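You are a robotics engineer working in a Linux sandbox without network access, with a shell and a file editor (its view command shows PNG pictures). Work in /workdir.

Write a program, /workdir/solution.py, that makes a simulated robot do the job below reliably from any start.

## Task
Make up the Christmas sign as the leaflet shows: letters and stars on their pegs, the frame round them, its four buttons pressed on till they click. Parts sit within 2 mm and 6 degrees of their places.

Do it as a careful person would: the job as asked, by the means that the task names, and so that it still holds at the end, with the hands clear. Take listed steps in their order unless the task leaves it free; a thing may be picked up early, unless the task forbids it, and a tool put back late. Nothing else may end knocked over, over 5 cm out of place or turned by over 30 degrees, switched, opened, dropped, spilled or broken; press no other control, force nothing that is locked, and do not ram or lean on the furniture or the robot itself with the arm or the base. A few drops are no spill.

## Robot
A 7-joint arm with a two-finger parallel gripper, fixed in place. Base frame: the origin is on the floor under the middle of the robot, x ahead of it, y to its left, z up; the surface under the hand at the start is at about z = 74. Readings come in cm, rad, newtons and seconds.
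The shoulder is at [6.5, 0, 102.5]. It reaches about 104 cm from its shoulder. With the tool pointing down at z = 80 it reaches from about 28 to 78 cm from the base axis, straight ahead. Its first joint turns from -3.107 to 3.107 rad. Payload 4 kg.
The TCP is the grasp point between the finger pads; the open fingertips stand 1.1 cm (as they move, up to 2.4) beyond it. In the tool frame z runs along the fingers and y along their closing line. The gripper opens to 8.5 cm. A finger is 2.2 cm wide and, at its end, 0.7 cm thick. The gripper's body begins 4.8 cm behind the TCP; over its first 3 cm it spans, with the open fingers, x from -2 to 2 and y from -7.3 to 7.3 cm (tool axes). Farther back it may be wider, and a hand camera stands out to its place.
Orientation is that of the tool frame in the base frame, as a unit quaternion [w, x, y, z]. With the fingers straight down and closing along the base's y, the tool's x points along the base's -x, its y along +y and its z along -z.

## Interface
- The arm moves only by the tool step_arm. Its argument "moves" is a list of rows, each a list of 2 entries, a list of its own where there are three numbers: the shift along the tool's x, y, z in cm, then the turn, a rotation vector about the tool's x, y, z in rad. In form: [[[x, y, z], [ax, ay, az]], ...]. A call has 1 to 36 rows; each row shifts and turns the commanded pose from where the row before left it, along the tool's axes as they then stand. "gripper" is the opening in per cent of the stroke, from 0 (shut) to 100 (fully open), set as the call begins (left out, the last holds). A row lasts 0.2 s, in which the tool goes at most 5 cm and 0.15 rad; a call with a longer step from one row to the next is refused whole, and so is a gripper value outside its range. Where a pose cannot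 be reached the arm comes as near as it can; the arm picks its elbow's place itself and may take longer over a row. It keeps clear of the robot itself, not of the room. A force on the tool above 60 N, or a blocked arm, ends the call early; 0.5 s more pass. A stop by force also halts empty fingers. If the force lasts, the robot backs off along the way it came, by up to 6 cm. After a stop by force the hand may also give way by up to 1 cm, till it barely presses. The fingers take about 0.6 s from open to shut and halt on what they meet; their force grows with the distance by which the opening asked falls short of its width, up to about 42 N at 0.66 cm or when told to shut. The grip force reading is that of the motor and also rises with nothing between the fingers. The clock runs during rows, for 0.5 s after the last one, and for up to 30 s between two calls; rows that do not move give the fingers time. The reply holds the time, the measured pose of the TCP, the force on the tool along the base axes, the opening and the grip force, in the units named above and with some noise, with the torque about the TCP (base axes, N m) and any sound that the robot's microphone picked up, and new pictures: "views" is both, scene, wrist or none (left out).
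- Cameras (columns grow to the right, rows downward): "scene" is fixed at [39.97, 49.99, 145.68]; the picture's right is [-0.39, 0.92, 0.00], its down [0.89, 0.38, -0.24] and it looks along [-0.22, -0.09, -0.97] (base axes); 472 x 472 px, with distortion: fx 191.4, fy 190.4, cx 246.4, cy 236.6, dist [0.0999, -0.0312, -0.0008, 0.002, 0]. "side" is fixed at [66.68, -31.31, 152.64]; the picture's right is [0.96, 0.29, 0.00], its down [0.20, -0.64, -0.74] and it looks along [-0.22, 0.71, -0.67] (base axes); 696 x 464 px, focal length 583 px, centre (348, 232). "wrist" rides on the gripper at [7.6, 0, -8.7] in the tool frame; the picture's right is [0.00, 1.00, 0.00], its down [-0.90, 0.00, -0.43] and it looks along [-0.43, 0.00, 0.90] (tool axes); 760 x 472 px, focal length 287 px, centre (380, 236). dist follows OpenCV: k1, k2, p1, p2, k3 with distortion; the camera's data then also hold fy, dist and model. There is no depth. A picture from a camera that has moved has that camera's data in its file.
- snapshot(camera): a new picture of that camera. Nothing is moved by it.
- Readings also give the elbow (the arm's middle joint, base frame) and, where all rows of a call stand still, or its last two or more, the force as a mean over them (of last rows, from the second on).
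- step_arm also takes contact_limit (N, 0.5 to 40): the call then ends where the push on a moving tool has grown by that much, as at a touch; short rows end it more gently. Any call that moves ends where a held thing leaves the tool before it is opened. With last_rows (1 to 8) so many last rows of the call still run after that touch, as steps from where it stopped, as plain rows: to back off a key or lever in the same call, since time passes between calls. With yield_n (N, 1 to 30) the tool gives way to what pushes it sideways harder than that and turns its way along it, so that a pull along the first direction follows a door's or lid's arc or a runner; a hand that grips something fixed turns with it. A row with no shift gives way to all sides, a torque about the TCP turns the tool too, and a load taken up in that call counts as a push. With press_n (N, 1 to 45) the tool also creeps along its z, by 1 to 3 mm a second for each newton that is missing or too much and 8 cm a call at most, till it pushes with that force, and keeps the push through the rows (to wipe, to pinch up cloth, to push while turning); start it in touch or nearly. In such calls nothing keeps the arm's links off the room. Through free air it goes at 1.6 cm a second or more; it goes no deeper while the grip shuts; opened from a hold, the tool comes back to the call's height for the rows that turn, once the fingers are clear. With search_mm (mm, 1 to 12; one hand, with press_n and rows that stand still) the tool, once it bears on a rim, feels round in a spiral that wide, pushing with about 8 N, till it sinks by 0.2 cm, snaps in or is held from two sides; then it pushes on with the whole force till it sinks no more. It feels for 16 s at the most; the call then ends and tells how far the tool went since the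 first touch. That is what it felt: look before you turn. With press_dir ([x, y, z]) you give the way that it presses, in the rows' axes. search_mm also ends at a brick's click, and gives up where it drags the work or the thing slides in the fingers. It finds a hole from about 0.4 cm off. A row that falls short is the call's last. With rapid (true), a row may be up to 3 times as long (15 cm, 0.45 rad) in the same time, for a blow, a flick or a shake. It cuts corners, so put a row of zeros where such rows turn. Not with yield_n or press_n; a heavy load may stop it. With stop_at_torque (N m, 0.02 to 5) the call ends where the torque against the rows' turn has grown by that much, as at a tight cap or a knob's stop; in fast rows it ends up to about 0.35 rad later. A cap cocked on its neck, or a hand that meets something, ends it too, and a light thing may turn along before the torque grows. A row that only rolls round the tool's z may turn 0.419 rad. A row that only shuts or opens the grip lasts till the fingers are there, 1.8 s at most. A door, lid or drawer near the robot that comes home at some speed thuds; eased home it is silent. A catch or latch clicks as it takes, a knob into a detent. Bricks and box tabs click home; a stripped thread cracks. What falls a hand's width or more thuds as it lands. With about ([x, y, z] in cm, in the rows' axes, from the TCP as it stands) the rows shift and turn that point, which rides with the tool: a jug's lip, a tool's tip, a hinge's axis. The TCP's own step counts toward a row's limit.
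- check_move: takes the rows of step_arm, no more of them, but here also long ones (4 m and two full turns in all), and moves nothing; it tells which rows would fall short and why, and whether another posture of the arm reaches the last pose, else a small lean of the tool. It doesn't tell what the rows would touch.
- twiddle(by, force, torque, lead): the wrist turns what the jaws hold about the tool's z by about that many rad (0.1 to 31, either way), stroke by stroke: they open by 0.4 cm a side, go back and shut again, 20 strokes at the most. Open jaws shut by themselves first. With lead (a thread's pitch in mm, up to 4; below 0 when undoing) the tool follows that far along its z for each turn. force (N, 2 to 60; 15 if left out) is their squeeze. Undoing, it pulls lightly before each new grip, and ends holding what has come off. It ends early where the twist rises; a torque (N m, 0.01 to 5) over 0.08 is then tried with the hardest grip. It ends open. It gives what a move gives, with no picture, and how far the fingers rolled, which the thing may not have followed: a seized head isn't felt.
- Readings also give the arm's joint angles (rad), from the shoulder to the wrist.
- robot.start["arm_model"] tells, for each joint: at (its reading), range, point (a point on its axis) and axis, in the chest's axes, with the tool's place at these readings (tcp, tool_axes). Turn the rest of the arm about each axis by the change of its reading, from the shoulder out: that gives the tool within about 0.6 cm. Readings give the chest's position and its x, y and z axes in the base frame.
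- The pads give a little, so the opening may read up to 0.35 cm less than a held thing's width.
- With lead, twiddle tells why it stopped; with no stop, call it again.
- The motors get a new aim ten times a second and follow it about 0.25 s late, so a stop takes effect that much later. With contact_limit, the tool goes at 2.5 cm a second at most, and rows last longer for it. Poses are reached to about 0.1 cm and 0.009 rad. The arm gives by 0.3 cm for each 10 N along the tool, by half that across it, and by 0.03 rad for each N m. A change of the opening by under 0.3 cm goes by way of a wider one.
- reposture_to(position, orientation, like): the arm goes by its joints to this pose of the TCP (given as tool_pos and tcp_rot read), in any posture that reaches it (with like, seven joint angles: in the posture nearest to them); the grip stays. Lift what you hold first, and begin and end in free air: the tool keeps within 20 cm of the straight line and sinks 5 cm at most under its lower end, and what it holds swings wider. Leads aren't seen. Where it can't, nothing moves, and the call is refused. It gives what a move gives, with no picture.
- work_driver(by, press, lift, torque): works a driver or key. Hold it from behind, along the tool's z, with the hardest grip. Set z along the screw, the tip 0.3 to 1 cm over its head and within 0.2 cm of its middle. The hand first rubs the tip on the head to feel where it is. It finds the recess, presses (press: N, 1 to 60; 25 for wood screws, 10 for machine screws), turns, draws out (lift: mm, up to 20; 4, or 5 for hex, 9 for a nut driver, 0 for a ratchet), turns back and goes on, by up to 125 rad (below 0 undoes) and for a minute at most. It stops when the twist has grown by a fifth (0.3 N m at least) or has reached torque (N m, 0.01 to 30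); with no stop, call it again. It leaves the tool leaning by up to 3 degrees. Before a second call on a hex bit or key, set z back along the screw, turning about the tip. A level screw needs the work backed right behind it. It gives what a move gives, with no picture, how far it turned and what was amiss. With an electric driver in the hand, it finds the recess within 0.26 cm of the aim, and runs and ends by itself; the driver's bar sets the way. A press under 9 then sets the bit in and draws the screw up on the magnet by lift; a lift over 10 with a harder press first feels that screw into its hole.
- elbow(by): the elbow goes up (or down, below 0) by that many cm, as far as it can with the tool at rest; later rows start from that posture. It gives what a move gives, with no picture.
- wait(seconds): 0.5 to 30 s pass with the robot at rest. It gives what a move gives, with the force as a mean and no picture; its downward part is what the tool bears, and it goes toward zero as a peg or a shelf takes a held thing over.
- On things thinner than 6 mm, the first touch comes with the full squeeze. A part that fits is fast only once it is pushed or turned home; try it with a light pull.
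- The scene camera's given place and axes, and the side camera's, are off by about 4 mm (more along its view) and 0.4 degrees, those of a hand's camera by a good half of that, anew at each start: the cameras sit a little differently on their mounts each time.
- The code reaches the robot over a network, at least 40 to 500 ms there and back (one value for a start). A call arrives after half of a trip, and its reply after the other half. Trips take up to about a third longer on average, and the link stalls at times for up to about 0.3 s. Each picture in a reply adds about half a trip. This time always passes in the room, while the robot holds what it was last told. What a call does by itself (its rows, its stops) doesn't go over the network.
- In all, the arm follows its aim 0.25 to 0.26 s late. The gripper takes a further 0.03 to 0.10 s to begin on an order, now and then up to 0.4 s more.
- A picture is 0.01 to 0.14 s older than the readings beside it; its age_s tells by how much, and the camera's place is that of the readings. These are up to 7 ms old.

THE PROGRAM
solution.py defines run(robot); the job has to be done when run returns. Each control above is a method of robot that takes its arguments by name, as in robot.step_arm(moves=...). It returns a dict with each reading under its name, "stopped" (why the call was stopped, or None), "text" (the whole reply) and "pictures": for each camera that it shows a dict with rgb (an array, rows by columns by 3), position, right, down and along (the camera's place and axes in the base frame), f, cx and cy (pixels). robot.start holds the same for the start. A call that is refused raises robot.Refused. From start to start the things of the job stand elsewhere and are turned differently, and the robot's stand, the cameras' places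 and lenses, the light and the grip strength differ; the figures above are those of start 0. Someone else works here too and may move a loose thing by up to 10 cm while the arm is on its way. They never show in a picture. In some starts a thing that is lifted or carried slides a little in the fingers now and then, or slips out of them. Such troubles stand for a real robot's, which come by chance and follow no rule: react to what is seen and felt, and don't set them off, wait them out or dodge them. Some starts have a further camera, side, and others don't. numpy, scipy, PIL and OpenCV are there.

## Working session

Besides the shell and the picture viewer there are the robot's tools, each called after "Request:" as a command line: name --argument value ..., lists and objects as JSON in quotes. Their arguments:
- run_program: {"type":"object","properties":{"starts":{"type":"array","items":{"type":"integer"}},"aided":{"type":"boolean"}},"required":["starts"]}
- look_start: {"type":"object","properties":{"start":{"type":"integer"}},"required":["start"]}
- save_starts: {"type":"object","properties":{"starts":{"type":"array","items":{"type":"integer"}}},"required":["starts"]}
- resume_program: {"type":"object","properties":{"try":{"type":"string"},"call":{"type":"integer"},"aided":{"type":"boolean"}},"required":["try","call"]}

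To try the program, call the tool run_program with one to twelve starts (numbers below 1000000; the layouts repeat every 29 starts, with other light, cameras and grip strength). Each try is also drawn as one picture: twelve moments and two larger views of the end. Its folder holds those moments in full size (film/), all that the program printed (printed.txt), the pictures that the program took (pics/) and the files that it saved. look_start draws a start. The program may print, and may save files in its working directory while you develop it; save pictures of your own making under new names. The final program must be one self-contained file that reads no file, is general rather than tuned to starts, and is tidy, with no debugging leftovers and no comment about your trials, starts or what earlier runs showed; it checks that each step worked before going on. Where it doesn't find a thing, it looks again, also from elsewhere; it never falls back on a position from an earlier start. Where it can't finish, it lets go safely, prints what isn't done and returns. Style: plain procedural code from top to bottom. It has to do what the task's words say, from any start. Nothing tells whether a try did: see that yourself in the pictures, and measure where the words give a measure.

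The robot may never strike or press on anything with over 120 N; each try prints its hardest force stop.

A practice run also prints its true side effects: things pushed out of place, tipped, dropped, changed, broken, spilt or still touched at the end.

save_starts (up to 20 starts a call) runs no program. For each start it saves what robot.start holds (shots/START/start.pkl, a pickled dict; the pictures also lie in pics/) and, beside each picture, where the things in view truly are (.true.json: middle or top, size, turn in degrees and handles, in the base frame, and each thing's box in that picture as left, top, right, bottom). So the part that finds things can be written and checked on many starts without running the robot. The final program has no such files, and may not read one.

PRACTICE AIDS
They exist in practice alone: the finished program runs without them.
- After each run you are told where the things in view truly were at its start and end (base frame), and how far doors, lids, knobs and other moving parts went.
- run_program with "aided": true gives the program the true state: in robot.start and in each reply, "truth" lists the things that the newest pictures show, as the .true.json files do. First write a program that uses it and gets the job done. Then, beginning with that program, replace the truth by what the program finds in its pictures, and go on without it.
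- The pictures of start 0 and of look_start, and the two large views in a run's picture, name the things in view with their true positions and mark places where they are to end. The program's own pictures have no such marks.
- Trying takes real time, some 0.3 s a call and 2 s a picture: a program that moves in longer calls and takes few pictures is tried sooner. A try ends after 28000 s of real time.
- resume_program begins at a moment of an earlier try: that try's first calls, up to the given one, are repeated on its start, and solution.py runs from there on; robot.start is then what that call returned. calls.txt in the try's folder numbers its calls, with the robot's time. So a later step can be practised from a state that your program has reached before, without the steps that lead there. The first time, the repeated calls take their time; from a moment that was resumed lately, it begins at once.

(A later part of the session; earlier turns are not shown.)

```bash
cd /workdir && cat src/70_work.py
```

```text
# ---------------------------------------------------------------- picking up and laying down

def forget(job, part):
    job.loose = [other for other in job.loose if other is not part]


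def lose(job, part, why):
    forget(job, part)
    job.lost_at = part.pose[:3, 3]
    raise Trouble(why)


def lies_otherwise(job, view, part):
    """Whether a close picture shows that a part lies another way up or round; if so, that is noted."""
    forget(job, part)
    other = find_stray(job, [view], part, part.pose[:3, 3], 3)
    found = other is not None and other.rating > 0.62
    job.loose.append(other if found else part)
    return found


def look_again(job, plan):
    """Looks at the part from just over the grip and corrects its pose."""
    part = plan.part
    DEV['tag'] = 'pregrasp'  #DBG
    travel(job, in_reach(shifted(part.pose @ plan.grip, 3.5 * UP)), plan.opening)
    view = take_view(job)
    pose, match, _ = fit_part([view], part, part.pose, LYING, (10, 6, 3, 2))
    print('   pregrasp', DEV['n'], round(match, 2), np.round(apart(pose, part.pose), 3))  #DBG
    DEV.setdefault('fits', []).append((DEV['n'], part.shape, pose, 0))  #DBG
    fresh, part.fresh = part.fresh, False
    if match < (0.42 if apart(pose, part.pose)[0] < 0.1 else 0.62):
        if part.kind == "button" and lies_otherwise(job, view, part):
            raise Trouble("the part lies otherwise than it seemed")
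        if fresh and face_colour(view, part, part.pose) > 0.7:
            return
        lose(job, part, "the part isn't where it was")
    if not part.shape.turns:
        pose = pose @ flat_pose(0, 0, 0, yaw_of(inverse(pose) @ part.pose))
    moved, part.pose = apart(pose, part.pose), pose
    if moved[0] > 0.6 or moved[1] > 0.2:
        raise Trouble("the part lies otherwise than it seemed")


def pick_up(job, plan):
    """Grips the part and lifts it."""
    look_again(job, plan)
    part, goal = plan.part, plan.part.pose @ plan.grip
    job.failed_grips.append(goal)
    settle_at(job, shifted(goal, 1.8 * UP), (0, 0, 0), tolerance=0.12)
    shortfall = step_to(job, goal, (0, 0, 0), 0.45, contact_limit=6)[2]
    if shortfall > (1.1 if part.kind == "button" else 0.5):
        raise Trouble("a finger met something beside the part")
    send(job, [], rest=3, opening=0.0)
    print('   grip', job.opening, plan.width, job.reply["grip_force"], np.round(job.force, 1), np.round(apart(goal, job.tool), 3))  #DBG
    if abs(job.opening - plan.width + 0.1) > 0.45:
        send(job, [], rest=3, opening=max(job.opening + 0.6, plan.opening))
        lose(job, part, "the fingers didn't close on the part")
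    job.failed_grips.pop()
    forget(job, part)
    in_hand = inverse(plan.grip)
    in_hand[::2, 3] = (inverse(job.tool) @ part.pose)[::2, 3]
    job.held = SimpleNamespace(kind=part.kind, colour=part.colour, shape=part.shape, in_hand=in_hand,
                               sure=slope_of(part.pose) < 0.01, misses=0, firm=shortfall < 0.5)
    rise(job, 2.5)
    if 'after_pick' in DEV: DEV['after_pick'](job)  #DBG


def drag_clear(job, part, way, tool):
    """Slides a part away from what hems it in, with the shut fingertips on its top."""
    print('   drag', DEV['n'], way.round(1), carry(inverse(part.pose), tool[:3, 3]).round(1), np.round(tool_angles(tool), 2))  #DBG
    travel(job, shifted(tool, 2.5 * UP), 0.0)
    settle_at(job, shifted(tool, 1.0 * UP), (0, 0, 0), tolerance=0.12)
    lower(job, 1.3, 0.2, 2.5)
    pressing = dict(press_n=4, press_dir=(-job.aim[2, :3]).tolist())
    send(job, [job.aim] * 4 + line_to(job.aim, shifted(job.aim, way), 0.3), **pressing)
    print('   dragged', job.reply["contact_force"], (job.tool - tool)[:3, 3].round(2))  #DBG
    rise(job, 2.5)
    forget(job, part)
    job.failed_grips, job.lost_at = [], part.pose[:3, 3] + way


def as_sunk(view, pose, guess):
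    """A button's outline doesn't tell how far off it is. Along the line of sight, this gives the pose that is
    most nearly straight under or over the guess."""
    middle, spread = 0.8 * UP, np.array([0.05, 0.05, 0.3])
    sight = unit((carry(pose, middle) - view.camera[:3, 3]) / spread)
    offset = (carry(pose, middle) - carry(guess, middle)) / spread
    return shifted(pose, -(offset @ sight) * sight * spread)


def look_in_hand(job, view):
    """Measures how the part sits between the fingers, and tells whether that worked.

    It may have slid there or, unless it's a button, swung.
    """
    held, view = job.held, past_like_parts(job, view)
    swings, freedom = ([0.0], SUNK) if held.kind == "button" else (np.arange(-0.6, 0.61, 0.1), SLID)
    upright = inverse(tool_pose((0, 0, 0), 0, tool_angles(view.tool)[1]))
    pivot, guess = view.tool @ pose_of((0, 0, finger_tip(job.opening) - 0.5)) @ upright, view.tool @ held.in_hand
    pose, match, _ = fit_part([view], held, guess, GRIPPED, (6, 3, 2), pivot)
    starts = [pose]
    if match < 0.8:
        slides = product(np.arange(-1.5, 1.6, 0.15), np.arange(-1.2, 0.7, 0.2), swings)
        poses = pivot @ np.array([pose_of((x, 0, z), (0, swing, 0)) for x, z, swing in slides]) @ inverse(pivot) @ guess
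        edges = seen_edges(held.shape, held.colour, carry(inverse(guess), view.camera[:3, 3]))
        starts += list(best_guesses(view, edges, held.colour, poses, 0.12, 3))
    fits = [fit_part([view], held, start, freedom, (6, 3, 2), pivot) for start in starts]
    ratings = [fit[1] - 0.07 * np.linalg.norm((fit[0] - guess)[:2, 3]) for fit in fits]    # sideways slides are rare
    slid, slid_match = fits[np.argmax(ratings)][0], max(ratings)
    d = inverse(guess) @ pose; e = inverse(guess) @ slid  #DBG
    print('   in hand', DEV['n'], round(match, 2), d[:3, 3].round(2), turn_of(d).round(3), '| free', round(slid_match, 2), e[:3, 3].round(2), turn_of(e).round(3))  #DBG
    differs = (held.shape.radius > 5 or apart(pose, guess)[0] > 0.15) and apart(slid, pose)[0] > 0.25
    if slid_match > match + (-0.03 if differs else 0.1) or not held.sure:
        pose, match = slid, slid_match
    if held.kind == "button":
        pose = as_sunk(view, pose, guess)
        print('   sunk', (pose - guess)[:3, 3].round(2))  #DBG
    DEV.setdefault('fits', []).append((DEV['n'], held.shape, pose, 0))  #DBG
    if match < 0.4 or (held.kind == "button" and apart(pose, guess)[0] > 0.5):
        return False
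    held.in_hand, held.sure = inverse(view.tool) @ pose, True
    return True


def let_go(job, play, way):
    """Opens the fingers by some play and draws them off along a way."""
    job.held = None
    send(job, [], rest=3, opening=job.opening + play)
    rise(job, 3.0, way, rest=2, picture=True)


def put_down(job):
    """Lays the held part on a free spot of the table, well within reach; one that had tipped over is set up."""
    held, options = job.held, []
    as_held = pose_of(turn=turn_of(tool_pose((0, 0, 0), 0.0) @ held.in_hand))
    lies = [(0.0, np.eye(4) if held.shape.righting is None else held.shape.righting), (8.0, np.eye(4)), (16.0, as_held)]
    spots = job.spots + [shifted(a, (b - a)[:3, 3] / 2) for a, b in zip(job.spots, job.spots[3:])]
    for spot, yaw, (cost, lie) in product(spots, np.arange(12) * np.pi / 6, lies):
        pose = spot @ flat_pose(0, 0, 0, yaw) @ lie
        tool, hull = pose @ inverse(held.in_hand), carry(pose, held.shape.hull[::3])
        lift = job.table - min(hull[:, 2].min(), carry(tool, finger_points(job.opening + 0.5))[:, 2].min() - 0.1)
        tool = shifted(tool, lift * UP)
        if tool[2, 2] < -STEEP and within_reach(tool, 3.5):
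            cost += 2 * max(2.5 - clearance(job, hull), 0) + strain(tool) + clutter_under(job, hull)
            cost += 0.05 * abs(np.linalg.norm((spot[:3, 3] - SHOULDER)[:2]) - 55)
            if not options or cost < min(options)[0]:
                options.append((cost + crowding(job, tool, job.opening + 0.5, 0.0), len(options), tool))
    if not options:
        raise Trouble("there's no place to lay the part down")
    goal = min(options)[2]
    print('   put down', DEV['n'], round(min(options)[0], 1), goal[:3, 3].round(1), np.round(tool_angles(goal), 2))  #DBG
    travel(job, shifted(goal, 3.0 * UP))
    step_to(job, goal, (0, 0, 0), 0.3, contact_limit=4)
    job.lost_at = carry(job.tool, held.in_hand[:3, 3])
    let_go(job, 0.5, -job.tool[:3, 2])


# ---------------------------------------------------------------- mounting

# Where a hole is tried beside the measured place after each miss.
FEELING = 0.11 * np.array([(0, 0, 0), (0, 0, 0), (1, 0, 0), (-1, 0, 0), (0, 1, 0), (0, -1, 0)])


def line_up(job, place):
    """Holds the part over its place and measures both in one picture. Gives the tool's pose that seats it."""
    located = False
    for leeway in (droop_of(place.shape), 0.0, 0.0, 0.0, 0.0):
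        cost, turn = best_seating(job, place, job.held.in_hand, job.opening)
        if cost > 8:
            return None
        goal = seated_tool(job, place, turn, job.held.in_hand)[0]
        DEV['tag'] = 'hover'  #DBG
        travel(job, in_reach(shifted(goal, (entry_height(place) + HOVER + leeway) * UP)))
        view = take_view(job)
        if not look_in_hand(job, view):
            return None
        fitted = fit_board(job, view, job.board)
        if fitted is None: print('   no board', DEV['n'])  #DBG
        if fitted is not None:
            d = inverse(job.board @ place.pose) @ fitted.pose @ place.pose  #DBG
            print('   board off', d[:3, 3].round(3), turn_of(d).round(4))  #DBG
            job.board = laid_flat(job, fitted.pose)
        elif not located:
            rise(job, 3.0)
            locate_board(job)
            located = True
            continue
        seat = seated_tool(job, place, turn, job.held.in_hand)[0]
        if not leeway and seat is not None and apart(seat, goal)[0] < 0.6 and apart(seat, goal)[1] < 0.07:
            return seat
    return None


def miss(job, why):
    job.held.misses += 1
    raise Trouble(why)


def poke(job, goal, point):
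    """One step down that puts a hole on its peg. Tells how hard the part then bears on something, less what
    friction explains."""
    step_to(job, goal, point)
    gap = carry(job.tool, point) - carry(goal, point)  #DBG
    print('   poke', DEV['n'], gap.round(2), job.force.round(1), np.round(job.reply["torque"], 2))  #DBG
    return job.force[2] - 0.5 * np.linalg.norm(job.force[:2])


def thread_strip(job, goal, entry):
    """Gets a strip's two holes on their posts, the one farther from the hand first.

    The lap joints have next to no play. So each strip is kept to the outside of its posts, and each end of an
    upper strip is eased past the one under it in turn.
    """
    holes = carry(job.held.in_hand, np.c_[job.held.shape.holes, [0.0, 0.0]])
    near, far = sorted(holes, key=np.linalg.norm)
    way = carry(goal, near) - carry(goal, far)
    outward = unit(np.cross(UP, way) * (np.cross(UP, way) @ (goal - job.board)[:3, 3]))

    def slanted(far_height, near_height, along=0.0, aside=0.0):
        slant = pose_of(carry(goal, far), (near_height - far_height) * np.cross(way, UP) / (way @ way))
        return shifted(slant @ pose_of(-carry(goal, far)) @ goal, far_height * UP + along * unit(way) + aside * outward)

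    def load_on_far_end():
        twist = 100 * np.array(job.reply["torque"]) - np.cross(job.tool[:3, :3] @ near, job.force)
        return twist @ np.cross(UP, way) / (way @ way)

    settle_at(job, slanted(entry + 0.3, entry + 1.2), far)
    unloaded = load_on_far_end()
    poke(job, slanted(entry - 0.45, entry + 0.45), far)
    print('   far end', round(load_on_far_end() - unloaded, 2), round(np.linalg.norm(job.force[:2]), 1))  #DBG
    if load_on_far_end() - unloaded > 0.7 + 0.4 * np.linalg.norm(job.force[:2]):
        miss(job, "the strip's far end missed its post")
    step_to(job, slanted(entry - 0.6, entry + 0.3), near)
    if poke(job, slanted(entry - 0.75, entry - 0.35), near) > 3:
        miss(job, "the strip's near end missed its post")
    if job.held.shape.tab[1] > 0:
        for stage in ((0.75, 1.1, 0.13), (0.25, 0.85, 0.13), (0.2, 0.8, -0.13), (0.15, 0.3, -0.13)):
            step_to(job, slanted(*stage, aside=0.13), near, 0.3, contact_limit=12)
            gap = carry(job.tool, near) - carry(slanted(*stage, aside=0.13), near)  #DBG
            print('   ledge', gap.round(2), job.force.round(1), round(load_on_far_end() - unloaded, 2))  #DBG
    for _ in range(3):
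        height = step_to(job, slanted(0, 0, 0, 0.15), near, 0.35, contact_limit=10)[2]
        print('   far end at last', round(load_on_far_end() - unloaded, 2), job.force.round(1), round(height, 2), round(job.force @ outward, 1))  #DBG
        if height < 0.18:
            break
        print('   wiggle', DEV['n'])  #DBG
        sways = (0.12, 0.25, 0.25, 0.12, 0.0, -0.12, -0.25, -0.25, -0.12, 0.0)
        send(job, [slanted(height - 0.13, height - 0.13, along, 0.22) for along in sways], rest=2)


def clicked(job):
    return "snap" in job.sounds.split("pop")[-1]


def click_home(job):
    """Pushes a button on in small steps till it clicks, and takes the push off again."""
    for _ in range(8):
        if clicked(job) or job.force[2] > 22 or not lower(job, 0.2, 0.1, 15):
            break
    print('   click', repr(job.sounds), np.round(job.force, 1))  #DBG
    if job.force[2] > 4:
        rise(job, 0.03 * job.force[2])
    if not clicked(job):
        miss(job, "the button didn't click")


def set_on_pegs(job, place, goal):
    """Lowers the held part onto its pegs, lets go, and makes sure that it sits."""
    goal = shifted(goal, FEELING[job.held.misses])
    entry, middle = entry_height(place), job.held.in_hand[:3, 3]
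    DEV['tag'] = 'insert'  #DBG
    job.sounds = ""
    if place.kind.endswith("strip"):
        thread_strip(job, goal, entry)
    else:
        settle_at(job, shifted(goal, (entry + 0.27) * UP), middle)
        if poke(job, shifted(goal, (entry - 0.35) * UP), middle) > 3:
            miss(job, "the part missed its pegs")
        step_to(job, goal, middle, 0.25, contact_limit=10)
    print('   insert', not job.reply["stopped"], (job.tool - goal)[:3, 3].round(2), np.round(job.force, 1), np.round(job.reply["torque"], 2), job.opening)  #DBG
    if job.tool[2, 3] - goal[2, 3] > (0.55 if place.kind == "button" else 0.33):
        miss(job, "the part didn't go down on its pegs")
    if place.kind == "button":
        click_home(job)
    DEV['tag'] = 'verify'  #DBG
    let_go(job, 0.7, UP)
    if not (sits(job, [take_view(job)], place) or clicked(job) or inspect(job, place)):
        job.lost_at = (job.board @ place.pose)[:3, 3]
        raise Trouble("the part doesn't sit in its place")


def sits(job, views, place):
    """Whether the pictures show the part seated in its place."""
    seat = job.board @ place.pose
    pose, match, _ = fit_part(views, place, seat, SEATED, (6, 3, 2))
    d = inverse(seat) @ pose  #DBG
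    print('   verify', DEV['n'], round(match, 2), d[:3, 3].round(2), turn_of(d).round(3))  #DBG
    DEV.setdefault('fits', []).append((DEV['n'], place.shape, pose, 0))  #DBG
    return match > 0.55 and np.abs(carry(pose, place.shape.face) - carry(seat, place.shape.face)).max() < 0.4


def inspect(job, place):
    """Takes a second look at a place, from two sides."""
    views = close_views(job, (job.board @ place.pose)[:3, 3], place.shape.radius)
    check_board(job, views)
    return sits(job, views, place)


# ---------------------------------------------------------------- the job

ATTEMPTS = 20


def fetch(job, place):
    """Finds a part for the place and picks it up; where no grip will seat it, any grip is taken."""
    if job.lost_at is not None or not parts_for(job, place):
        near, job.lost_at = job.lost_at, None
        search_for(job, place, near)
    plan = plan_for(job, place) or plan_for(job, place, just_up=True)
    if plan is None:
        job.vain_searches += 1
        raise Trouble("no such part is in sight and within reach")
    print(place.colour, place.kind, 't', job.reply['t'], 'cost', round(plan.cost, 1), round(plan.tightness, 1), 'grip', plan.grip[:3, 3].round(1), np.round(tool_angles(plan.grip), 2), np.round(job.reply["joint angles"], 1))  #DBG
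    failures = sum(solid_distance(plan.part.shape, carry(inverse(plan.part.pose), grip[:3, 3])) < 3
                   for grip in job.failed_grips)
    hemmed_in = plan.tightness > 2 and plan.tightness + 2.5 * failures > 7.5 and not over_board(job, plan.part.pose)
    drag = plan_drag(job, plan.part) if hemmed_in else None
    if drag is not None and (failures > 1 or plan.part.pose[2, 3] < job.table + 0.5):
        drag_clear(job, plan.part, *drag)
        raise Trouble("it lay too near other things for a grip")
    pick_up(job, plan)


def fill(job, place):
    """Puts a part in its place, trying anew whenever a step goes wrong."""
    job.vain_searches = 0
    for _ in range(ATTEMPTS):
        try:
            if job.held is None:
                fetch(job, place)
            fit_to_mount = job.held.firm and job.held.shape.righting is None and job.held.misses < len(FEELING)
            goal = line_up(job, place) if fit_to_mount else None
            if goal is None:
                put_down(job)
                continue
            set_on_pegs(job, place, goal)
            place.filled = True
            return
        except Trouble as trouble:
            print(f"{place.colour} {place.kind}: {trouble}")
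            back_off(job)
        if job.vain_searches == 2:
            break
    raise Trouble(f"The {place.colour} {place.kind} could not be mounted.")


def back_off(job):
    """Takes the hand, with what it holds, straight up off the pegs."""
    try:
        if job.tool[2, 3] < job.table + 10:
            rise(job, 2.4)
    except Trouble as trouble:
        print(trouble)


def empty_places(job, places, spot, radius):
    """Those of the places round a spot in which neither of two pictures shows the part."""
    DEV['tag'] = 'final'  #DBG
    views = close_views(job, spot, radius)
    check_board(job, views)
    print('   final', [round(max(face_colour(view, p, job.board @ p.pose) for view in views), 2) for p in places])  #DBG
    return [place for place in places if max(face_colour(view, place, job.board @ place.pose) for view in views) < 0.6]


def check_sign(job):
    """Looks the finished sign over and puts back what has come off."""
    for place in empty_places(job, job.places, job.board[:3, 3], 12):
        spot = (job.board @ place.pose)[:3, 3]
        if empty_places(job, [place], spot, place.shape.radius):
            place.filled, job.lost_at = False, spot
            fill(job, place)


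def make_sign(job, steps):
    if has_flipped(job) or abs(job.reply["joint angles"][2]) > 0.6 or abs(spin_of(job.tool)) > 2.3:
        unwind(job)
    rise(job, max(TABLE + 33 - job.aim[2, 3], 0), step=4.0, opening=STROKE)
    calibrate(job)
    survey(job)
    for step in steps:
        if step[0].kind == "H" and pair_cost(job, *step[::-1]) + 0.7 < pair_cost(job, *step):
            step.reverse()
        for place in step:
            fill(job, place)
    check_sign(job)


def stand_clear(job):
    """Lays down what is still held and takes the hand up."""
    try:
        if job.held is not None:
            put_down(job)
        rise(job, max(job.table + 20 - job.aim[2, 3], 0), step=3.0)
    except (Trouble, job.robot.Refused) as trouble:
        print(trouble)


def run(robot):
    steps = board_places()
    places = [place for step in steps for place in step]
    job = SimpleNamespace(robot=robot, mount=nominal_mount(), table=TABLE, board=None, leaflet=None, held=None,
                          places=places, loose=[], spots=[], failed_grips=[], lost_at=None, sounds="",
                          peg_tops=np.concatenate([feet + height * UP for feet, height in map(pegs_of, places)]))
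    DEV['job'] = job  #DBG
    note_reply(job, robot.start)
    job.aim = job.tool.copy()
    try:
        make_sign(job, steps)
    except (Trouble, robot.Refused) as trouble:
        print(trouble)
    stand_clear(job)
    undone = [f"{place.colour} {place.kind}" for place in places if not place.filled]
    print("Not done: " + ", ".join(undone) if undone else "The sign is made up.")
```

```bash
cd /workdir && cat src/40_find.py
```

```text
# ---------------------------------------------------------------- finding things in a picture

# How far a fit may shift a part along its x, y, z and turn it about them.
LYING = np.array([1.0, 1.0, 0.0, 0.0, 0.0, 0.3])
FALLEN = np.array([1.0, 1.0, 0.7, 0.2, 0.2, 0.3])
SEATED = np.array([0.05, 0.05, 0.5, 0.03, 0.03, 0.03])
GRIPPED = np.array([0.1, 0.1, 0.02, 0.004, 0.004, 0.05])
SLID = np.array([0.5, 0.1, 0.5, 0.02, 0.2, 0.1])
SUNK = np.array([0.5, 0.1, 0.5, 0.0, 0.0, 0.0])


def part_guesses(view, part, centre, half, floor, count):
    """Where such a part may lie flat at this height, by its colour and outline."""
    shape, white = part.shape, part.colour == "white"
    cell = 0.25 if shape.radius > 5 else 0.16
    level = floor + (shape.height if white else shape.height / 2)
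    image, clear, places = from_above(view, view.maps[part.colour], centre, half + shape.radius, level, cell)
    if white:
        plain = from_above(view, view.maps["plain"], centre, half + shape.radius, level, cell)[0]
        image = np.minimum(local_contrast(image, clear, 1.2 / cell), 2 * plain - 1) / 1.5

    def pattern(points):
        distance = outline_distance(shape, points)
        ends = 1 + 4.0 * (shape.radius > 5) * (np.abs(points[..., 0]) > shape.radius - 1.0)
        return ends * (1.0 * (distance < -0.1) - ((distance > 0.15) & (distance < (0.6 if white else 1.0))))

    period = 2 * np.pi / shape.turns if shape.turns else 0.01
    yaws = np.arange(0, period, 0.45 / shape.radius)
    guesses = match_turned(image * clear, places, cell, pattern, shape.radius + 1.2, yaws, 0.3, count)
    return [shifted(guess, (floor - level) * UP) for guess in guesses]


def over_board(job, pose):
    return outline_distance(SHAPES["board"], carry(inverse(job.board), pose[:3, 3])) < 0.0


def find_parts(job, view, part):
    """Parts of this kind that lie flat on the table, each with its match."""
    found = []
    for guess in part_guesses(view, part, view.camera[:3, 3], 36, job.table, 6):
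        if leaflet_hides(job, view, guess[:3, 3]) or over_board(job, guess):
            continue
        pose, match, in_sight = fit_part([view], part, guess, LYING)
        ends = project(view, carry(pose, part.shape.hull[np.abs(part.shape.hull[:, 0]) > part.shape.radius - 0.3]))
        if match > 0.7 and in_sight > 0.7 and (part.shape.radius < 5 or pick(view.clear, ends).mean() > 0.9):
            found.append((match, pose))
    return found


def overlap(shape, pose, other_shape, other_pose):
    """Whether two sightings claim the same spot."""
    return min(outline_distance(shape, carry(inverse(pose), other_pose[:3, 3])),
               outline_distance(other_shape, carry(inverse(other_pose), pose[:3, 3])),
               np.linalg.norm((pose - other_pose)[:2, 3]) - 1.2) < 0.2


def known_parts(job, colour):
    """The shape and pose of each part of this colour that is known already."""
    known = [(part, part.pose) for part in job.loose] + [(p, job.board @ p.pose) for p in job.places if p.filled]
    return [(part.shape, pose) for part, pose in known if part.colour == colour]


def accounted_for(job, part, pose):
    """Whether a sighting is only one of the known parts."""
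    face = carry(pose, part.shape.face)
    return any((outline_distance(shape, carry(inverse(at), face)) < 0.35).mean() > 0.6
               for shape, at in known_parts(job, part.colour))


def where_edges_show(job, view, colour):
    """The view without the insides of the known parts of a colour, against which a like part has no edges."""
    elsewhere = np.ones_like(view.clear)
    for shape, pose in known_parts(job, colour) if colour != "white" else ():
        cover(view, elsewhere, carry(pose, shape.hull[::3]))
    inside = cv2.erode(view.maps[colour], np.ones((5, 5))) > 0.5
    return masked(view, view.clear * np.maximum(elsewhere, ~inside))


def past_like_parts(job, view):
    """The view without the loose parts of the held part's colour: before them it has no edges, and theirs mislead."""
    mask = view.in_picture.copy()
    for part in job.loose:
        if part.colour == job.held.colour:
            cover(view, mask, carry(part.pose, part.shape.hull[::3]))
    return masked(view, mask)


def ways_to_lie(job, eye, kind, guess):
    """The shapes, poses and freedoms with which a part seen at a guess may lie, on the table or on other things."""
    sight = (eye - guess[:3, 3]) / (eye[2] - guess[2, 3])
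    for floor, freedom in ((0.0, LYING), (0.8, FALLEN), (1.8, LYING), (2.6, FALLEN), (3.0, LYING)):
        pose = shifted(guess, sight * (job.table + floor - guess[2, 3]))
        below = carry(pose, SHAPES[kind].edge @ np.eye(2, 3)) - (floor - 0.5) * UP
        if clearance(job, below) < 0.8 if floor else not over_board(job, pose):
            yield SHAPES[kind], pose, freedom
            turns = 2 if SHAPES[kind].turns else 8
            for shape, turn in product(TIPPED[kind], np.arange(turns) * 2 * np.pi / turns):
                yield shape, pose @ flat_pose(0, 0, 0, turn), freedom


def sighting(place, shape, pose):
    return SimpleNamespace(kind=place.kind, colour=place.colour, shape=shape, pose=pose, rating=0.7, fresh=True)


def find_stray(job, views, place, centre, half):
    """The best sighting round a centre of a further part for this place, however it lies, or None."""
    best, guesses = None, []
    telling = [where_edges_show(job, view, place.colour) for view in views]
    for view in views:
        for guess in part_guesses(view, place, centre, half, job.table + 1.0, 6):
            if (leaflet_hides(job, view, guess[:3, 3]) or accounted_for(job, place, guess)
                    or any(np.linalg.norm((guess - other)[:3, 3]) < 0.7 for other in guesses)):
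                continue
            guesses.append(guess)
            for shape, start, freedom in ways_to_lie(job, view.camera[:3, 3], place.kind, guess):
                part = sighting(place, shape, start)
                part.pose, match, in_sight = fit_part(telling, part, start, freedom, (7, 4, 2))
                part.rating = match - 0.06 * (freedom is FALLEN) - 0.02 * (shape.righting is not None)
                if DEV.get('verbose'): print('      ', ([SHAPES[place.kind]] + TIPPED[place.kind]).index(shape) if 0 else shape.height, start[:3, 3].round(1), part.pose[:3, 3].round(1), round(yaw_of(part.pose), 2), round(slope_of(part.pose), 2), round(part.rating, 2), round(in_sight, 2))  #DBG
                if (in_sight > 0.6 and part.rating > (0.5 if best is None else best.rating)
                        and carry(part.pose, shape.hull)[:, 2].min() > job.table - 0.4
                        and not accounted_for(job, part, part.pose)):
                    best = part
    return best


def unexplained(job, view, colour):
    """A picture that is 1 where something of this colour lies beside or on the known parts, 0 where it may, else -1."""
    rows, columns = np.nonzero(view.maps[colour] > 0.5)
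    rays = np.c_[(np.c_[columns, rows] - view.centre) / view.focal, np.ones(len(rows))] @ view.camera[:3, :3].T
    shading = np.hypot(*np.gradient(cv2.GaussianBlur(view.maps["white"], (0, 0), 1.0)))[rows, columns]
    values, image = np.ones(len(rows)), np.full(view.clear.shape, -1.0, np.float32)
    for shape, pose in known_parts(job, colour):
        eye, ways = carry(inverse(pose), view.camera[:3, 3]), rays @ pose[:3, :3]
        gaps = [outline_distance(shape, eye + ways * (z - eye[2]) / ways[:, 2:])
                for z in np.linspace(shape.height, 0, 7)]
        values[np.min(gaps, axis=0) < 0.12] = 0
        if shape.radius > 2:
            values[gaps[0] < -0.2] = 1.5 * ramp(shading[gaps[0] < -0.2], 0.02, 0.08) - 1
    image[rows, columns] = values
    return image


def find_lump(job, views, place):
    """A button-sized patch of colour on the board that no known part explains, or None."""
    images, cell, peaks = [unexplained(job, view, place.colour) for view in views], 0.12, []
    disc = cv2.getStructuringElement(cv2.MORPH_ELLIPSE, (15, 15)).astype(np.float32)
    for floor in (1.8, 2.4, 3.0):
        flats, clear, places = zip(*(from_above(view, image, job.board[:3, 3], 17, job.table + floor + 0.8, cell)
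                                     for view, image in zip(views, images)))
        share = cv2.filter2D(np.mean(np.multiply(flats, clear), axis=0), -1, disc / disc.sum())
        share *= outline_distance(SHAPES["board"], carry(inverse(job.board), places[0])) < 0
        peaks.append((share.max(), floor, places[0].reshape(-1, 3)[share.argmax()]))
    if DEV.get('verbose'): print('      lump', [(round(float(a), 2), c.round(2)) for a, b, c in peaks])  #DBG
    share, _, middle = max(peaks)
    return sighting(place, LUMP, pose_of(middle - 0.8 * UP)) if share > 0.1 else None


def leaflet_hides(job, view, point):
    if job.leaflet is None:
        return False
    sight = np.linspace(point, view.camera[:3, 3], 60)
    return leaflet_distance(job, sight).min() < 0.0


def leaflet_distance(job, points):
    """How far points are from the leaflet with its stand."""
    x, y, z = np.moveaxis(carry(inverse(job.leaflet), points), -1, 0)
    before = z * np.sin(LEAFLET_LEAN) - y * np.cos(LEAFLET_LEAN)
    above = z - LEAFLET_SIZE[1] * np.cos(LEAFLET_LEAN)
    return np.maximum.reduce([before, above, np.abs(x) - LEAFLET_SIZE[0] / 2, y - 20.0])


def find_leaflet(job, view):
    """The pose of the middle of the leaflet's lower edge, with y away from its reader, or None."""
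    azimuth = azimuth_of(job.board[:3, 3])
    centre = job.board[:3, 3] * (1, 1, 0) + 18 * heading(azimuth) + job.table * UP
    steps = np.arange(-26.0, 26.1, 1.3)
    shifts = np.array([pose_of(centre + (x, y, 0)) for x, y in product(steps, steps)])
    turns = np.array([flat_pose(0, 0, 0, azimuth - np.pi / 2 + turn) for turn in np.arange(-1.1, 1.11, 0.08)])
    poses = (shifts[:, None] @ turns[None]).reshape(-1, 4, 4)
    soft = SimpleNamespace(**{**vars(view), "maps": {"white": cv2.GaussianBlur(view.maps["white"], (0, 0), 3) / 4}})
    for guess in best_guesses(soft, LEAFLET, "white", poses, 1.1, 5):
        pose, (edges,) = fit_edges([view], guess, lambda eye: LEAFLET, "white", LYING, (9, 6, 4, 2))
        if (np.abs(edge_gaps(view, pose, edges)) < 1.6).sum() > 0.7 * len(edges.points):
            return pose
    return None


def past_hand(job, view):
    """Where the picture shows neither the hand nor the part in it."""
    mask = view.clear.copy()
    if job.held is not None:
        cover(view, mask, carry(view.tool @ job.held.in_hand, job.held.shape.hull[::3]))
    return mask


def bare_board(job, view, board):
    """Where the picture shows the gingham: not behind the hand or the parts on the board."""
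    mask = past_hand(job, view)
    for place in job.places:
        if place.filled:
            cover(view, mask, carry(board @ place.pose, place.shape.hull[::3]))
    return mask


def board_marks(job, view, board):
    """How many of the pegs and parts on the board are in sight, and how many of them show where they should."""
    mask, bare, results = past_hand(job, view), bare_board(job, view, board), []
    cloth = project(view, carry(board, GINGHAM[0][::5]))
    cloth = pick(view.maps["warmth"], cloth[pick(bare, cloth) > 0])
    for place in job.places:
        if place.filled and place.shape.radius < 5:
            if pick(mask, project(view, carry(board @ place.pose, place.shape.face))).mean() > 0.6:
                results.append(face_colour(masked(view, mask), place, board @ place.pose) > 0.75)
        elif not place.filled and place.shape.radius < 5 and len(cloth):
            feet, height = pegs_of(place)
            pixels = project(view, carry(board, feet + (height - 0.3) * UP))
            shown = pick(mask if place.kind == "button" else bare, pixels) > 0
            results += list(pick(view.maps["warmth"], pixels[shown]) > np.median(cloth) + 0.07)
    return len(results), sum(results)


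def fit_board(job, view, guess, reaches=(6, 3, 2), loose=1.0):
    """The board's pose near a first guess as this picture has it, with its edges; None if it isn't there."""
    freedom = np.array([1.0, 1.0, 0.03 * loose, 0.001 * loose, 0.001 * loose, 0.1])
    bare = masked(view, bare_board(job, view, guess))
    board, (edges,) = fit_edges([bare], guess, lambda eye: GINGHAM, "white", freedom, reaches)
    in_sight, shown = board_marks(job, view, board)
    print('   board fit', edges.good.sum(), edges.visible.sum(), 'marks', shown, in_sight)  #DBG
    needed = 0.4 * (in_sight - 1) if apart(guess, board)[0] < 0.3 else max(0.7 * in_sight, 2)
    if edges.good.sum() < max(25, 0.6 * edges.visible.sum()) or shown < needed:
        return None
    return SimpleNamespace(pose=board, edges=edges, marks=shown, in_sight=in_sight)


def find_gingham(job, view, centre, half):
    """Searches the picture round a centre for the gingham. The pose may be off by some squares or a half turn."""
    cell, level, mask = 0.25, job.table + BOARD_SIZE[2], past_hand(job, view)
    image, _, places = from_above(view, view.maps["white"], centre, half + 15, level, cell)
    plain = from_above(view, view.maps["plain"] * mask, centre, half + 15, level, cell)[0]

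    def pattern(points):
        x, y = points[..., 0] + BOARD_SIZE[0] / 2, BOARD_SIZE[1] / 2 - points[..., 1]
        inside = (x > 0) & (x < BOARD_SIZE[0]) & (y > 0) & (y < BOARD_SIZE[1])
        return inside * (np.sin(np.pi * x / CHECK) + np.sin(np.pi * y / CHECK))

    image = local_contrast(image, plain, 1.5 / cell) * plain
    for guess in match_turned(image, places, cell, pattern, 17.0, np.arange(0, np.pi, 0.045), 0.12, 1):
        pose, (edges,) = fit_edges([masked(view, mask)], shifted(guess, -BOARD_SIZE[2] * UP), lambda eye: GINGHAM,
                                   "white", np.array([1.0, 1.0, 0.3, 0.01, 0.01, 0.1]), (4, 2))
        if edges.good.sum() > 80:
            return pose
    return None


def find_board(job, view, centre, half):
    """Finds the gingham, and tells by the pegs and parts on it just where and which way round the board lies."""
    guess = find_gingham(job, view, centre, half)
    if guess is None:
        return None
    half_turn = flat_pose(23 * CHECK - BOARD_SIZE[0], BOARD_SIZE[1] - 15 * CHECK, 0, np.pi)
    poses = [way @ pose_of((2 * CHECK * i, 2 * CHECK * j, 0)) for way in (guess, guess @ half_turn)
             for i, j in product(range(-3, 4), range(-3, 4))]
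    fitted = fit_board(job, view, max(poses, key=lambda pose: board_marks(job, view, pose)[1]), (3, 2), loose=10)
    return fitted if fitted is not None and fitted.marks >= max(5, 0.7 * fitted.in_sight) else None


def laid_flat(job, pose):
    return flat_pose(pose[0, 3], pose[1, 3], job.table, yaw_of(pose))


def note_clutter(job, view):
    """Strikes from the map of unknown things all cells where this picture shows bare table."""
    smooth = cv2.GaussianBlur(view.maps["white"], (0, 0), 1.2)
    busy = (np.hypot(*np.gradient(smooth)) > 0.15) | (view.maps["plain"] < 0.5)
    busy = cv2.morphologyEx(busy.astype(np.uint8), cv2.MORPH_CLOSE, np.ones((13, 13), np.uint8))
    bare = cv2.dilate(1 - busy, np.ones((7, 7), np.uint8)) * view.clear
    job.clutter = job.clutter[pick(bare, project(view, job.clutter)) == 0]
```

```bash
cd /workdir && cat src/10_base.py src/20_shapes.py
```

```text
"""Makes up the HO HO HO sign: letters, stars, frame strips and corner buttons, in the leaflet's order.

Everything is found with the hand camera. Lengths are in cm, angles in rad, poses are 4 x 4 matrices.
A part's own frame has its origin in the middle of its underside.
"""
from contextlib import suppress
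from itertools import product
from types import SimpleNamespace

import cv2
import numpy as np
from scipy.ndimage import gaussian_filter1d, maximum_filter
from scipy.optimize import least_squares
from scipy.spatial.transform import Rotation

# ---------------------------------------------------------------- the robot and the kit

TABLE = 74.0                    # the table's height, refined when the camera is calibrated
SHOULDER = np.array([6.0, 0.0, 102.5])
UPPER_ARM, FOREARM, HAND = 42.1, 31.4, 30.95
REACH = 73.1                    # farthest that the wrist is sent from the shoulder
FREE_SECTOR = (-2.4, 1.0)       # directions in which the raised arm is well clear of the robot's mast
STROKE = 8.5
CAMERA_PLACE, CAMERA_LEAN = (7.6, 0.0, -8.7), 0.445
CLEAR_HEIGHT = 5.5              # things are carried this high over the table

BOARD_SIZE = (28.0, 19.0, 1.8)
CHECK = 1.25                    # side of a gingham square
THICK = 1.2                     # of letters, stars and strips
PEG_HEIGHT, POST_HEIGHT = 1.0, 2.1
LEAFLET_SIZE, LEAFLET_LEAN = (42.6, 30.2), 0.52
UP = np.array([0.0, 0.0, 1.0])


# ---------------------------------------------------------------- poses

def pose_of(position=(0, 0, 0), turn=(0, 0, 0)):
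    pose = np.eye(4)
    pose[:3, :3] = Rotation.from_rotvec(turn).as_matrix()
    pose[:3, 3] = position
    return pose


def flat_pose(x, y, z, yaw):
    return pose_of((x, y, z), (0, 0, yaw))


def inverse(pose):
    return np.linalg.inv(pose)


def carry(pose, points):
    return np.asarray(points) @ pose[:3, :3].T + pose[:3, 3]


def shifted(pose, shift):
    return pose_of(shift) @ pose


def turn_of(pose):
    return Rotation.from_matrix(pose[:3, :3]).as_rotvec()


def yaw_of(pose):
    return np.arctan2(pose[1, 0], pose[0, 0])


def slope_of(pose):
    return np.arccos(np.clip(pose[2, 2], -1, 1))


def apart(a, b):
    """The distance and the angle between two poses."""
    between = inverse(a) @ b
    return np.linalg.norm(between[:3, 3]), np.linalg.norm(turn_of(between))


def wrap(angle):
    return (angle + np.pi) % (2 * np.pi) - np.pi


def unit(vectors):
    return vectors / np.maximum(np.linalg.norm(vectors, axis=-1, keepdims=True), 1e-9)


def heading(angle):
    return np.array([np.cos(angle), np.sin(angle), 0.0])


def azimuth_of(position):
    return np.arctan2(position[1] - SHOULDER[1], position[0] - SHOULDER[0])


def tool_pose(position, yaw, tilt=0.0, roll=0.0):
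    """The tool pointing down with its camera towards yaw; tilt swings the fingers to that side."""
    pose = pose_of(position)
    pose[:3, :3] = Rotation.from_euler("ZYX", [yaw, -tilt, np.pi + roll]).as_matrix()
    return pose


def tool_angles(pose):
    yaw, tilt, roll = Rotation.from_matrix(pose[:3, :3]).as_euler("ZYX")
    return yaw, -tilt, wrap(roll - np.pi)


def nominal_mount():
    """The hand camera in the tool's frame; its axes are the picture's right, down and along."""
    mount = pose_of(CAMERA_PLACE)
    c, s = np.cos(CAMERA_LEAN), np.sin(CAMERA_LEAN)
    mount[:3, :3] = np.array([[0, 1, 0], [-c, 0, -s], [-s, 0, c]]).T
    return mount


def finger_tip(opening):
    """How far the fingertips stand beyond the TCP."""
    return 2.41 - 5.7 + np.sqrt(5.7 ** 2 - (opening / 2 - 0.65) ** 2)


def wrist_of(pose):
    return pose[:3, 3] - HAND * pose[:3, 2]


def tool_at(joints):
    """The tool's pose at these seven joint angles."""
    pose = pose_of(SHOULDER, joints[0] * UP)
    for bend, length, twist in zip(joints[1::2], (UPPER_ARM, FOREARM, HAND), joints[2::2]):
        pose = pose @ pose_of(turn=(0, bend, 0)) @ pose_of(length * UP, -twist * UP)
    return pose @ pose_of(turn=np.pi * UP)


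def posture_for(pose):
    """The seven joint angles that give this tool pose with the elbow up."""
    wrist = wrist_of(pose)
    span = np.clip(np.linalg.norm(wrist - SHOULDER), 20, REACH)
    azimuth = azimuth_of(wrist)
    rise = np.arcsin(unit(wrist - SHOULDER)[2])
    lift = np.arccos((UPPER_ARM ** 2 + span ** 2 - FOREARM ** 2) / (2 * UPPER_ARM * span))
    elbow = np.arccos((span ** 2 - UPPER_ARM ** 2 - FOREARM ** 2) / (2 * UPPER_ARM * FOREARM))
    pitch = rise + lift - elbow
    forearm = np.cos(pitch) * heading(azimuth) + np.sin(pitch) * UP
    across = heading(azimuth + np.pi / 2)
    x, z = pose[:3, 0], pose[:3, 2]
    hinge = unit(np.cross(forearm, z))
    twist = np.arctan2(-forearm @ np.cross(across, hinge), across @ hinge)
    bend = np.arccos(np.clip(forearm @ z, -1, 1))
    spin = np.arctan2(x @ hinge, x @ np.cross(z, hinge))
    return [azimuth, np.pi / 2 - rise - lift, 0.0, elbow, twist, bend, spin]


def spin_of(pose):
    """How far the hand is turned from having its camera on the far side."""
    return wrap(tool_angles(pose)[0] - azimuth_of(pose[:3, 3]))


def reachable(pose):
    return (30 < np.linalg.norm(wrist_of(pose) - SHOULDER) <= REACH + 0.01 and posture_for(pose)[5] < 1.98
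            and abs(spin_of(pose)) < 2.4)


def flip_risk(pose):
    """A cost for a nearly straight wrist, an upright upper arm or a folded elbow: there the joints may flip over."""
    _, lean, _, fold, twist, bend, _ = posture_for(pose)
    return 4 * max(0.35 - bend, 0) + 2 * max(abs(twist) - 1.4, 0) + 3 * max(0.2 - lean, 0) + 3 * max(fold - 2.1, 0)


def strain(pose):
    return 0.12 * spin_of(pose) ** 2 + flip_risk(pose)


# ---------------------------------------------------------------- the shapes of the kit

GRID = 0.04                     # cell of the distance tables


def oval(half_x, half_y, power=2.0, centre=(0.0, 0.0), count=48):
    angles = np.linspace(0, 2 * np.pi, count, endpoint=False)
    c, s = np.cos(angles), np.sin(angles)
    radii = (np.abs(c / half_x) ** power + np.abs(s / half_y) ** power) ** (-1 / power)
    return np.c_[radii * c, radii * s] + centre


def oblong(half_x, half_y):
    return np.array([(-half_x, -half_y), (half_x, -half_y), (half_x, half_y), (-half_x, half_y)])


def along_polygon(corners, spacing):
    """Points along a closed polygon, and the normals on its right-hand side."""
    points, normals = [], []
    for a, b in zip(corners, np.roll(corners, -1, axis=0)):
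        count = max(1, round(np.linalg.norm(b - a) / spacing))
        points += [a + (b - a) * (k + 0.5) / count for k in range(count)]
        normals += [unit(np.array([b[1] - a[1], a[0] - b[0]]))] * count
    return np.array(points), np.array(normals)


def make_shape(outer, openings=(), holes=(), hole_radius=0.27, height=THICK, turns=2, tab=None):
    """A flat part: its edges as points with outward normals, and a table of distances from it.

    tab is where a strip's half-thick ends begin, and their lower and upper face.
    """
    rims = [oval(hole_radius, hole_radius, centre=hole, count=12)[::-1] for hole in holes]
    pieces = [along_polygon(ring, 0.2) for ring in [outer, *(o[::-1] for o in openings), *rims]]
    edge, normal = (np.concatenate(column) for column in zip(*pieces))
    half = np.abs(outer).max(axis=0) + 2.0
    solid = np.zeros(np.round(2 * half[::-1] / GRID).astype(int), np.uint8)
    cv2.fillPoly(solid, [np.round((ring + half) / GRID).astype(np.int32) for ring in [outer, *openings]], 1)
    distance = GRID * (cv2.distanceTransform(1 - solid, cv2.DIST_L2, 5) - cv2.distanceTransform(solid, cv2.DIST_L2, 5))
    shape = SimpleNamespace(edge=edge, normal=np.c_[normal, np.zeros(len(normal))], half=half, distance=distance,
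                            rim=np.arange(len(edge)) >= len(edge) - 12 * len(holes), height=height, turns=turns,
                            tab=tab or (np.inf, 0.0, height), radius=np.linalg.norm(outer, axis=1).max(),
                            holes=np.array(holes, float).reshape(-1, 2), profile=None, righting=None)
    inner = (edge - 0.4 * normal)[~shape.rim]
    inner = inner[outline_distance(shape, inner) < -0.28][::3]
    for hole in holes:
        inner = inner[np.linalg.norm(inner - hole, axis=1) > hole_radius + 0.15]
    shape.face = np.c_[inner, faces_at(shape, inner[:, 0])[1]]
    shape.hull = np.concatenate([np.c_[edge, z] for z in faces_at(shape, edge[:, 0])])
    return shape


def faces_at(shape, x):
    """The heights of the lower and the upper face at these x."""
    on_tab = np.abs(x) > shape.tab[0]
    return np.where(on_tab, shape.tab[1], 0.0), np.where(on_tab, shape.tab[2], shape.height)


def outline_distance(shape, points):
    """How far points lie outside the part's outline, seen from above (below zero inside)."""
    inside = np.clip(points[..., :2], -shape.half + GRID, shape.half - 2 * GRID)
    cells = np.round((inside + shape.half) / GRID).astype(int)
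    return shape.distance[cells[..., 1], cells[..., 0]] + np.linalg.norm(points[..., :2] - inside, axis=-1)


def solid_distance(shape, points):
    low, high = faces_at(shape, points[..., 0])
    return np.maximum(outline_distance(shape, points), np.maximum(points[..., 2] - high, low - points[..., 2]))


def make_shapes():
    h_half = np.array([(0.8, -0.55), (0.8, -2.5), (2.1, -2.5), (2.1, 2.5), (0.8, 2.5), (0.8, 0.55)])
    star = np.array([(2.4 if k % 2 == 0 else 1.2) * heading(np.pi / 2 + k * np.pi / 5)[:2] for k in range(10)])
    pair = [(-1.45, 0.0), (1.45, 0.0)]
    shapes = {
        "H": make_shape(np.r_[h_half, -h_half], holes=pair),
        "O": make_shape(oval(2.1, 2.5, 3.0), [oval(0.8, 1.28, 3.0, count=28)], pair),
        "star": make_shape(star, holes=[(0.0, 0.0)], turns=5),
        "long strip": make_shape(oblong(14.0, 0.9), (), [(-13.1, 0), (13.1, 0)], 0.36, tab=(12.2, 0.0, 0.6)),
        "short strip": make_shape(oblong(9.5, 0.9), (), [(-8.6, 0), (8.6, 0)], 0.36, tab=(7.7, 0.6, 1.2)),
        "button": make_shape(oval(0.8, 0.8, count=24), height=1.5, turns=0),
        "board": make_shape(oblong(BOARD_SIZE[0] / 2, BOARD_SIZE[1] / 2), height=BOARD_SIZE[2]),
    }
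    profile = [(0.72, 0.0), (0.8, 0.1), (0.8, 1.0), (0.62, 1.35), (0.3, 1.47)]
    shapes["button"].profile = np.concatenate([np.c_[oval(r, r, count=36), np.full(36, z)] for r, z in profile])
    return shapes


SHAPES = make_shapes()


def tipped_shapes(kind):
    """The shapes that a part has when it has tipped over, each with the turn that sets it up again."""
    upright, shapes = SHAPES[kind], []
    if kind.endswith("strip"):
        (start, low, high), end = upright.tab, upright.holes[1, 0] + 0.9
        corners = [(start, 0.0), (start, low), (end, low), (end, high), (start, high), (start, THICK)]
        right = np.array(list(dict.fromkeys(corners))) - (0, THICK / 2)
        shapes.append(make_shape(np.r_[right, right[::-1] * (-1, 1)], height=1.8, turns=1))
        shapes[0].righting = pose_of(turn=(0.8, 0, 0))
    if kind == "button":
        on_side = pose_of((-0.75, 0, 0.8), (0, np.pi / 2, 0))
        on_head = pose_of((0, 0, 1.47), (0, np.pi, 0))
        shapes += [make_shape(oblong(0.75, 0.8), height=1.6), make_shape(oval(0.8, 0.8, count=24), height=1.5, turns=0)]
        for shape, lie in zip(shapes, (on_side, on_head)):
            shape.profile = shape.hull = carry(lie, upright.profile)
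            shape.righting = pose_of(turn=(0, -1.2, 0))
    return shapes


TIPPED = {kind: tipped_shapes(kind) for kind in SHAPES}
LUMP = make_shape(oval(1.0, 1.0, count=24), height=1.1, turns=0)    # stands for a button that lies askew
LUMP.righting = np.eye(4)


def board_places():
    """The leaflet's steps: for each, the kind and colour of its parts and their places on the board."""
    def place(kind, colour, x, y, yaw=0.0, z=0.0):
        return SimpleNamespace(kind=kind, colour=colour, shape=SHAPES[kind], filled=False,
                               pose=flat_pose(x, y, BOARD_SIZE[2] + z, yaw))
    words = [("red", -6.0, 3.6), ("green", 6.0, 3.6), ("white", 0.0, -3.6)]
    steps = [[place("H", colour, x - 2.5, y), place("O", colour, x + 2.5, y)] for colour, x, y in words]
    steps.append([place("star", "yellow", x, -3.6) for x in (-8.7, 8.7)])
    steps.append([place("long strip", "brown", 0.0, y) for y in (8.6, -8.6)])
    steps.append([place("short strip", "brown", x, 0.0, np.pi / 2) for x in (-13.1, 13.1)])
    steps.append([place("button", "red", x, y, z=THICK) for y in (8.6, -8.6) for x in (-13.1, 13.1)])
    return steps


def pegs_of(place):
    """The feet of the pegs or posts that a place has, on the board, and their height."""
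    holes = place.shape.holes if len(place.shape.holes) else np.zeros((1, 2))
    feet = carry(place.pose, np.c_[holes, np.zeros(len(holes))])
    feet[:, 2] = BOARD_SIZE[2]
    return feet, PEG_HEIGHT if place.kind in ("H", "O", "star") else POST_HEIGHT


def gingham_edges():
    """Points on the lines of the gingham, with normals from the light side to the dark."""
    left, top, level = -BOARD_SIZE[0] / 2, BOARD_SIZE[1] / 2, BOARD_SIZE[2]
    points, normals = [], []
    for column, row in product(range(22), range(15)):
        points.append((left + CHECK * (column + 1), top - CHECK * (row + 0.5), level))
        normals.append(((-1) ** column, 0, 0))
        if row < 14:
            points.append((left + CHECK * (column + 0.5), top - CHECK * (row + 1), level))
            normals.append((0, -(-1) ** row, 0))
    normals = np.array(normals, float)
    return np.array(points), np.cross(UP, normals), normals


def leaflet_edges():
    """Points round the leaflet's two pictures of the finished sign, with normals towards their insides."""
    prints = [[(-14.0, 8.55), (-4.7, 6.65), (-6.35, 1.2), (-15.8, 3.15)],
              [(5.1, 8.0), (15.35, 8.0), (15.35, 1.1), (5.1, 1.1)]]
    points, normals = (np.concatenate(c) for c in zip(*(along_polygon(np.array(p), 1.2) for p in prints)))
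    sheet = np.array([[1, 0, 0], [0, np.sin(LEAFLET_LEAN), np.cos(LEAFLET_LEAN)]])
    return points @ sheet, (normals[:, ::-1] * (-1, 1)) @ sheet, normals @ sheet


GINGHAM, LEAFLET = gingham_edges(), leaflet_edges()


def finger_points(opening):
    """Points on the pads and fingers, in the tool's frame."""
    gap, tip = opening / 2, finger_tip(opening)
    points = [(x, gap + y, tip - back) for x in np.linspace(-1.1, 1.1, 7) for y in (0.0, 0.4, 0.75)
              for back in (0.0, 0.6, 1.3, 2.5)]
    points += [(x, gap + y, tip - back) for x in np.linspace(-0.7, 0.7, 5)
               for y, back in ((1.0, 0.5), (1.2, 0.9), (1.3, 1.5), (1.3, 2.5))]
    return np.concatenate([np.array(points) * (1, side, 1) for side in (1, -1)])


def body_points(opening):
    """Points on the rest of the hand, the cameras and the wrist, in the tool's frame."""
    gap, tip = opening / 2, finger_tip(opening)
    points = [(x, gap + y, tip - back) for x in (-1.5, 1.5) for y, back in ((1.4, 3.2), (3.3, 4.1))]
    points += [(x, min(7.3, gap + 5.0), z) for x in (-2.0, 2.0) for z in (-6.0, -9.0)]
    points += [(x, 2.2, z) for x in (5.5, 10.0) for z in (-7.8, -12.5)]
    points += [(9.0, 4.6, z) for z in (-15.0, -22.0)]
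    points += [(4.7 * np.cos(a), 4.7 * np.sin(a), z) for a in np.linspace(0, np.pi, 5)
               for z in (-7.5, -13.0, -19.0, -25.0, -33.0)]
    return np.concatenate([np.array(points) * (1, side, 1) for side in (1, -1)])
```

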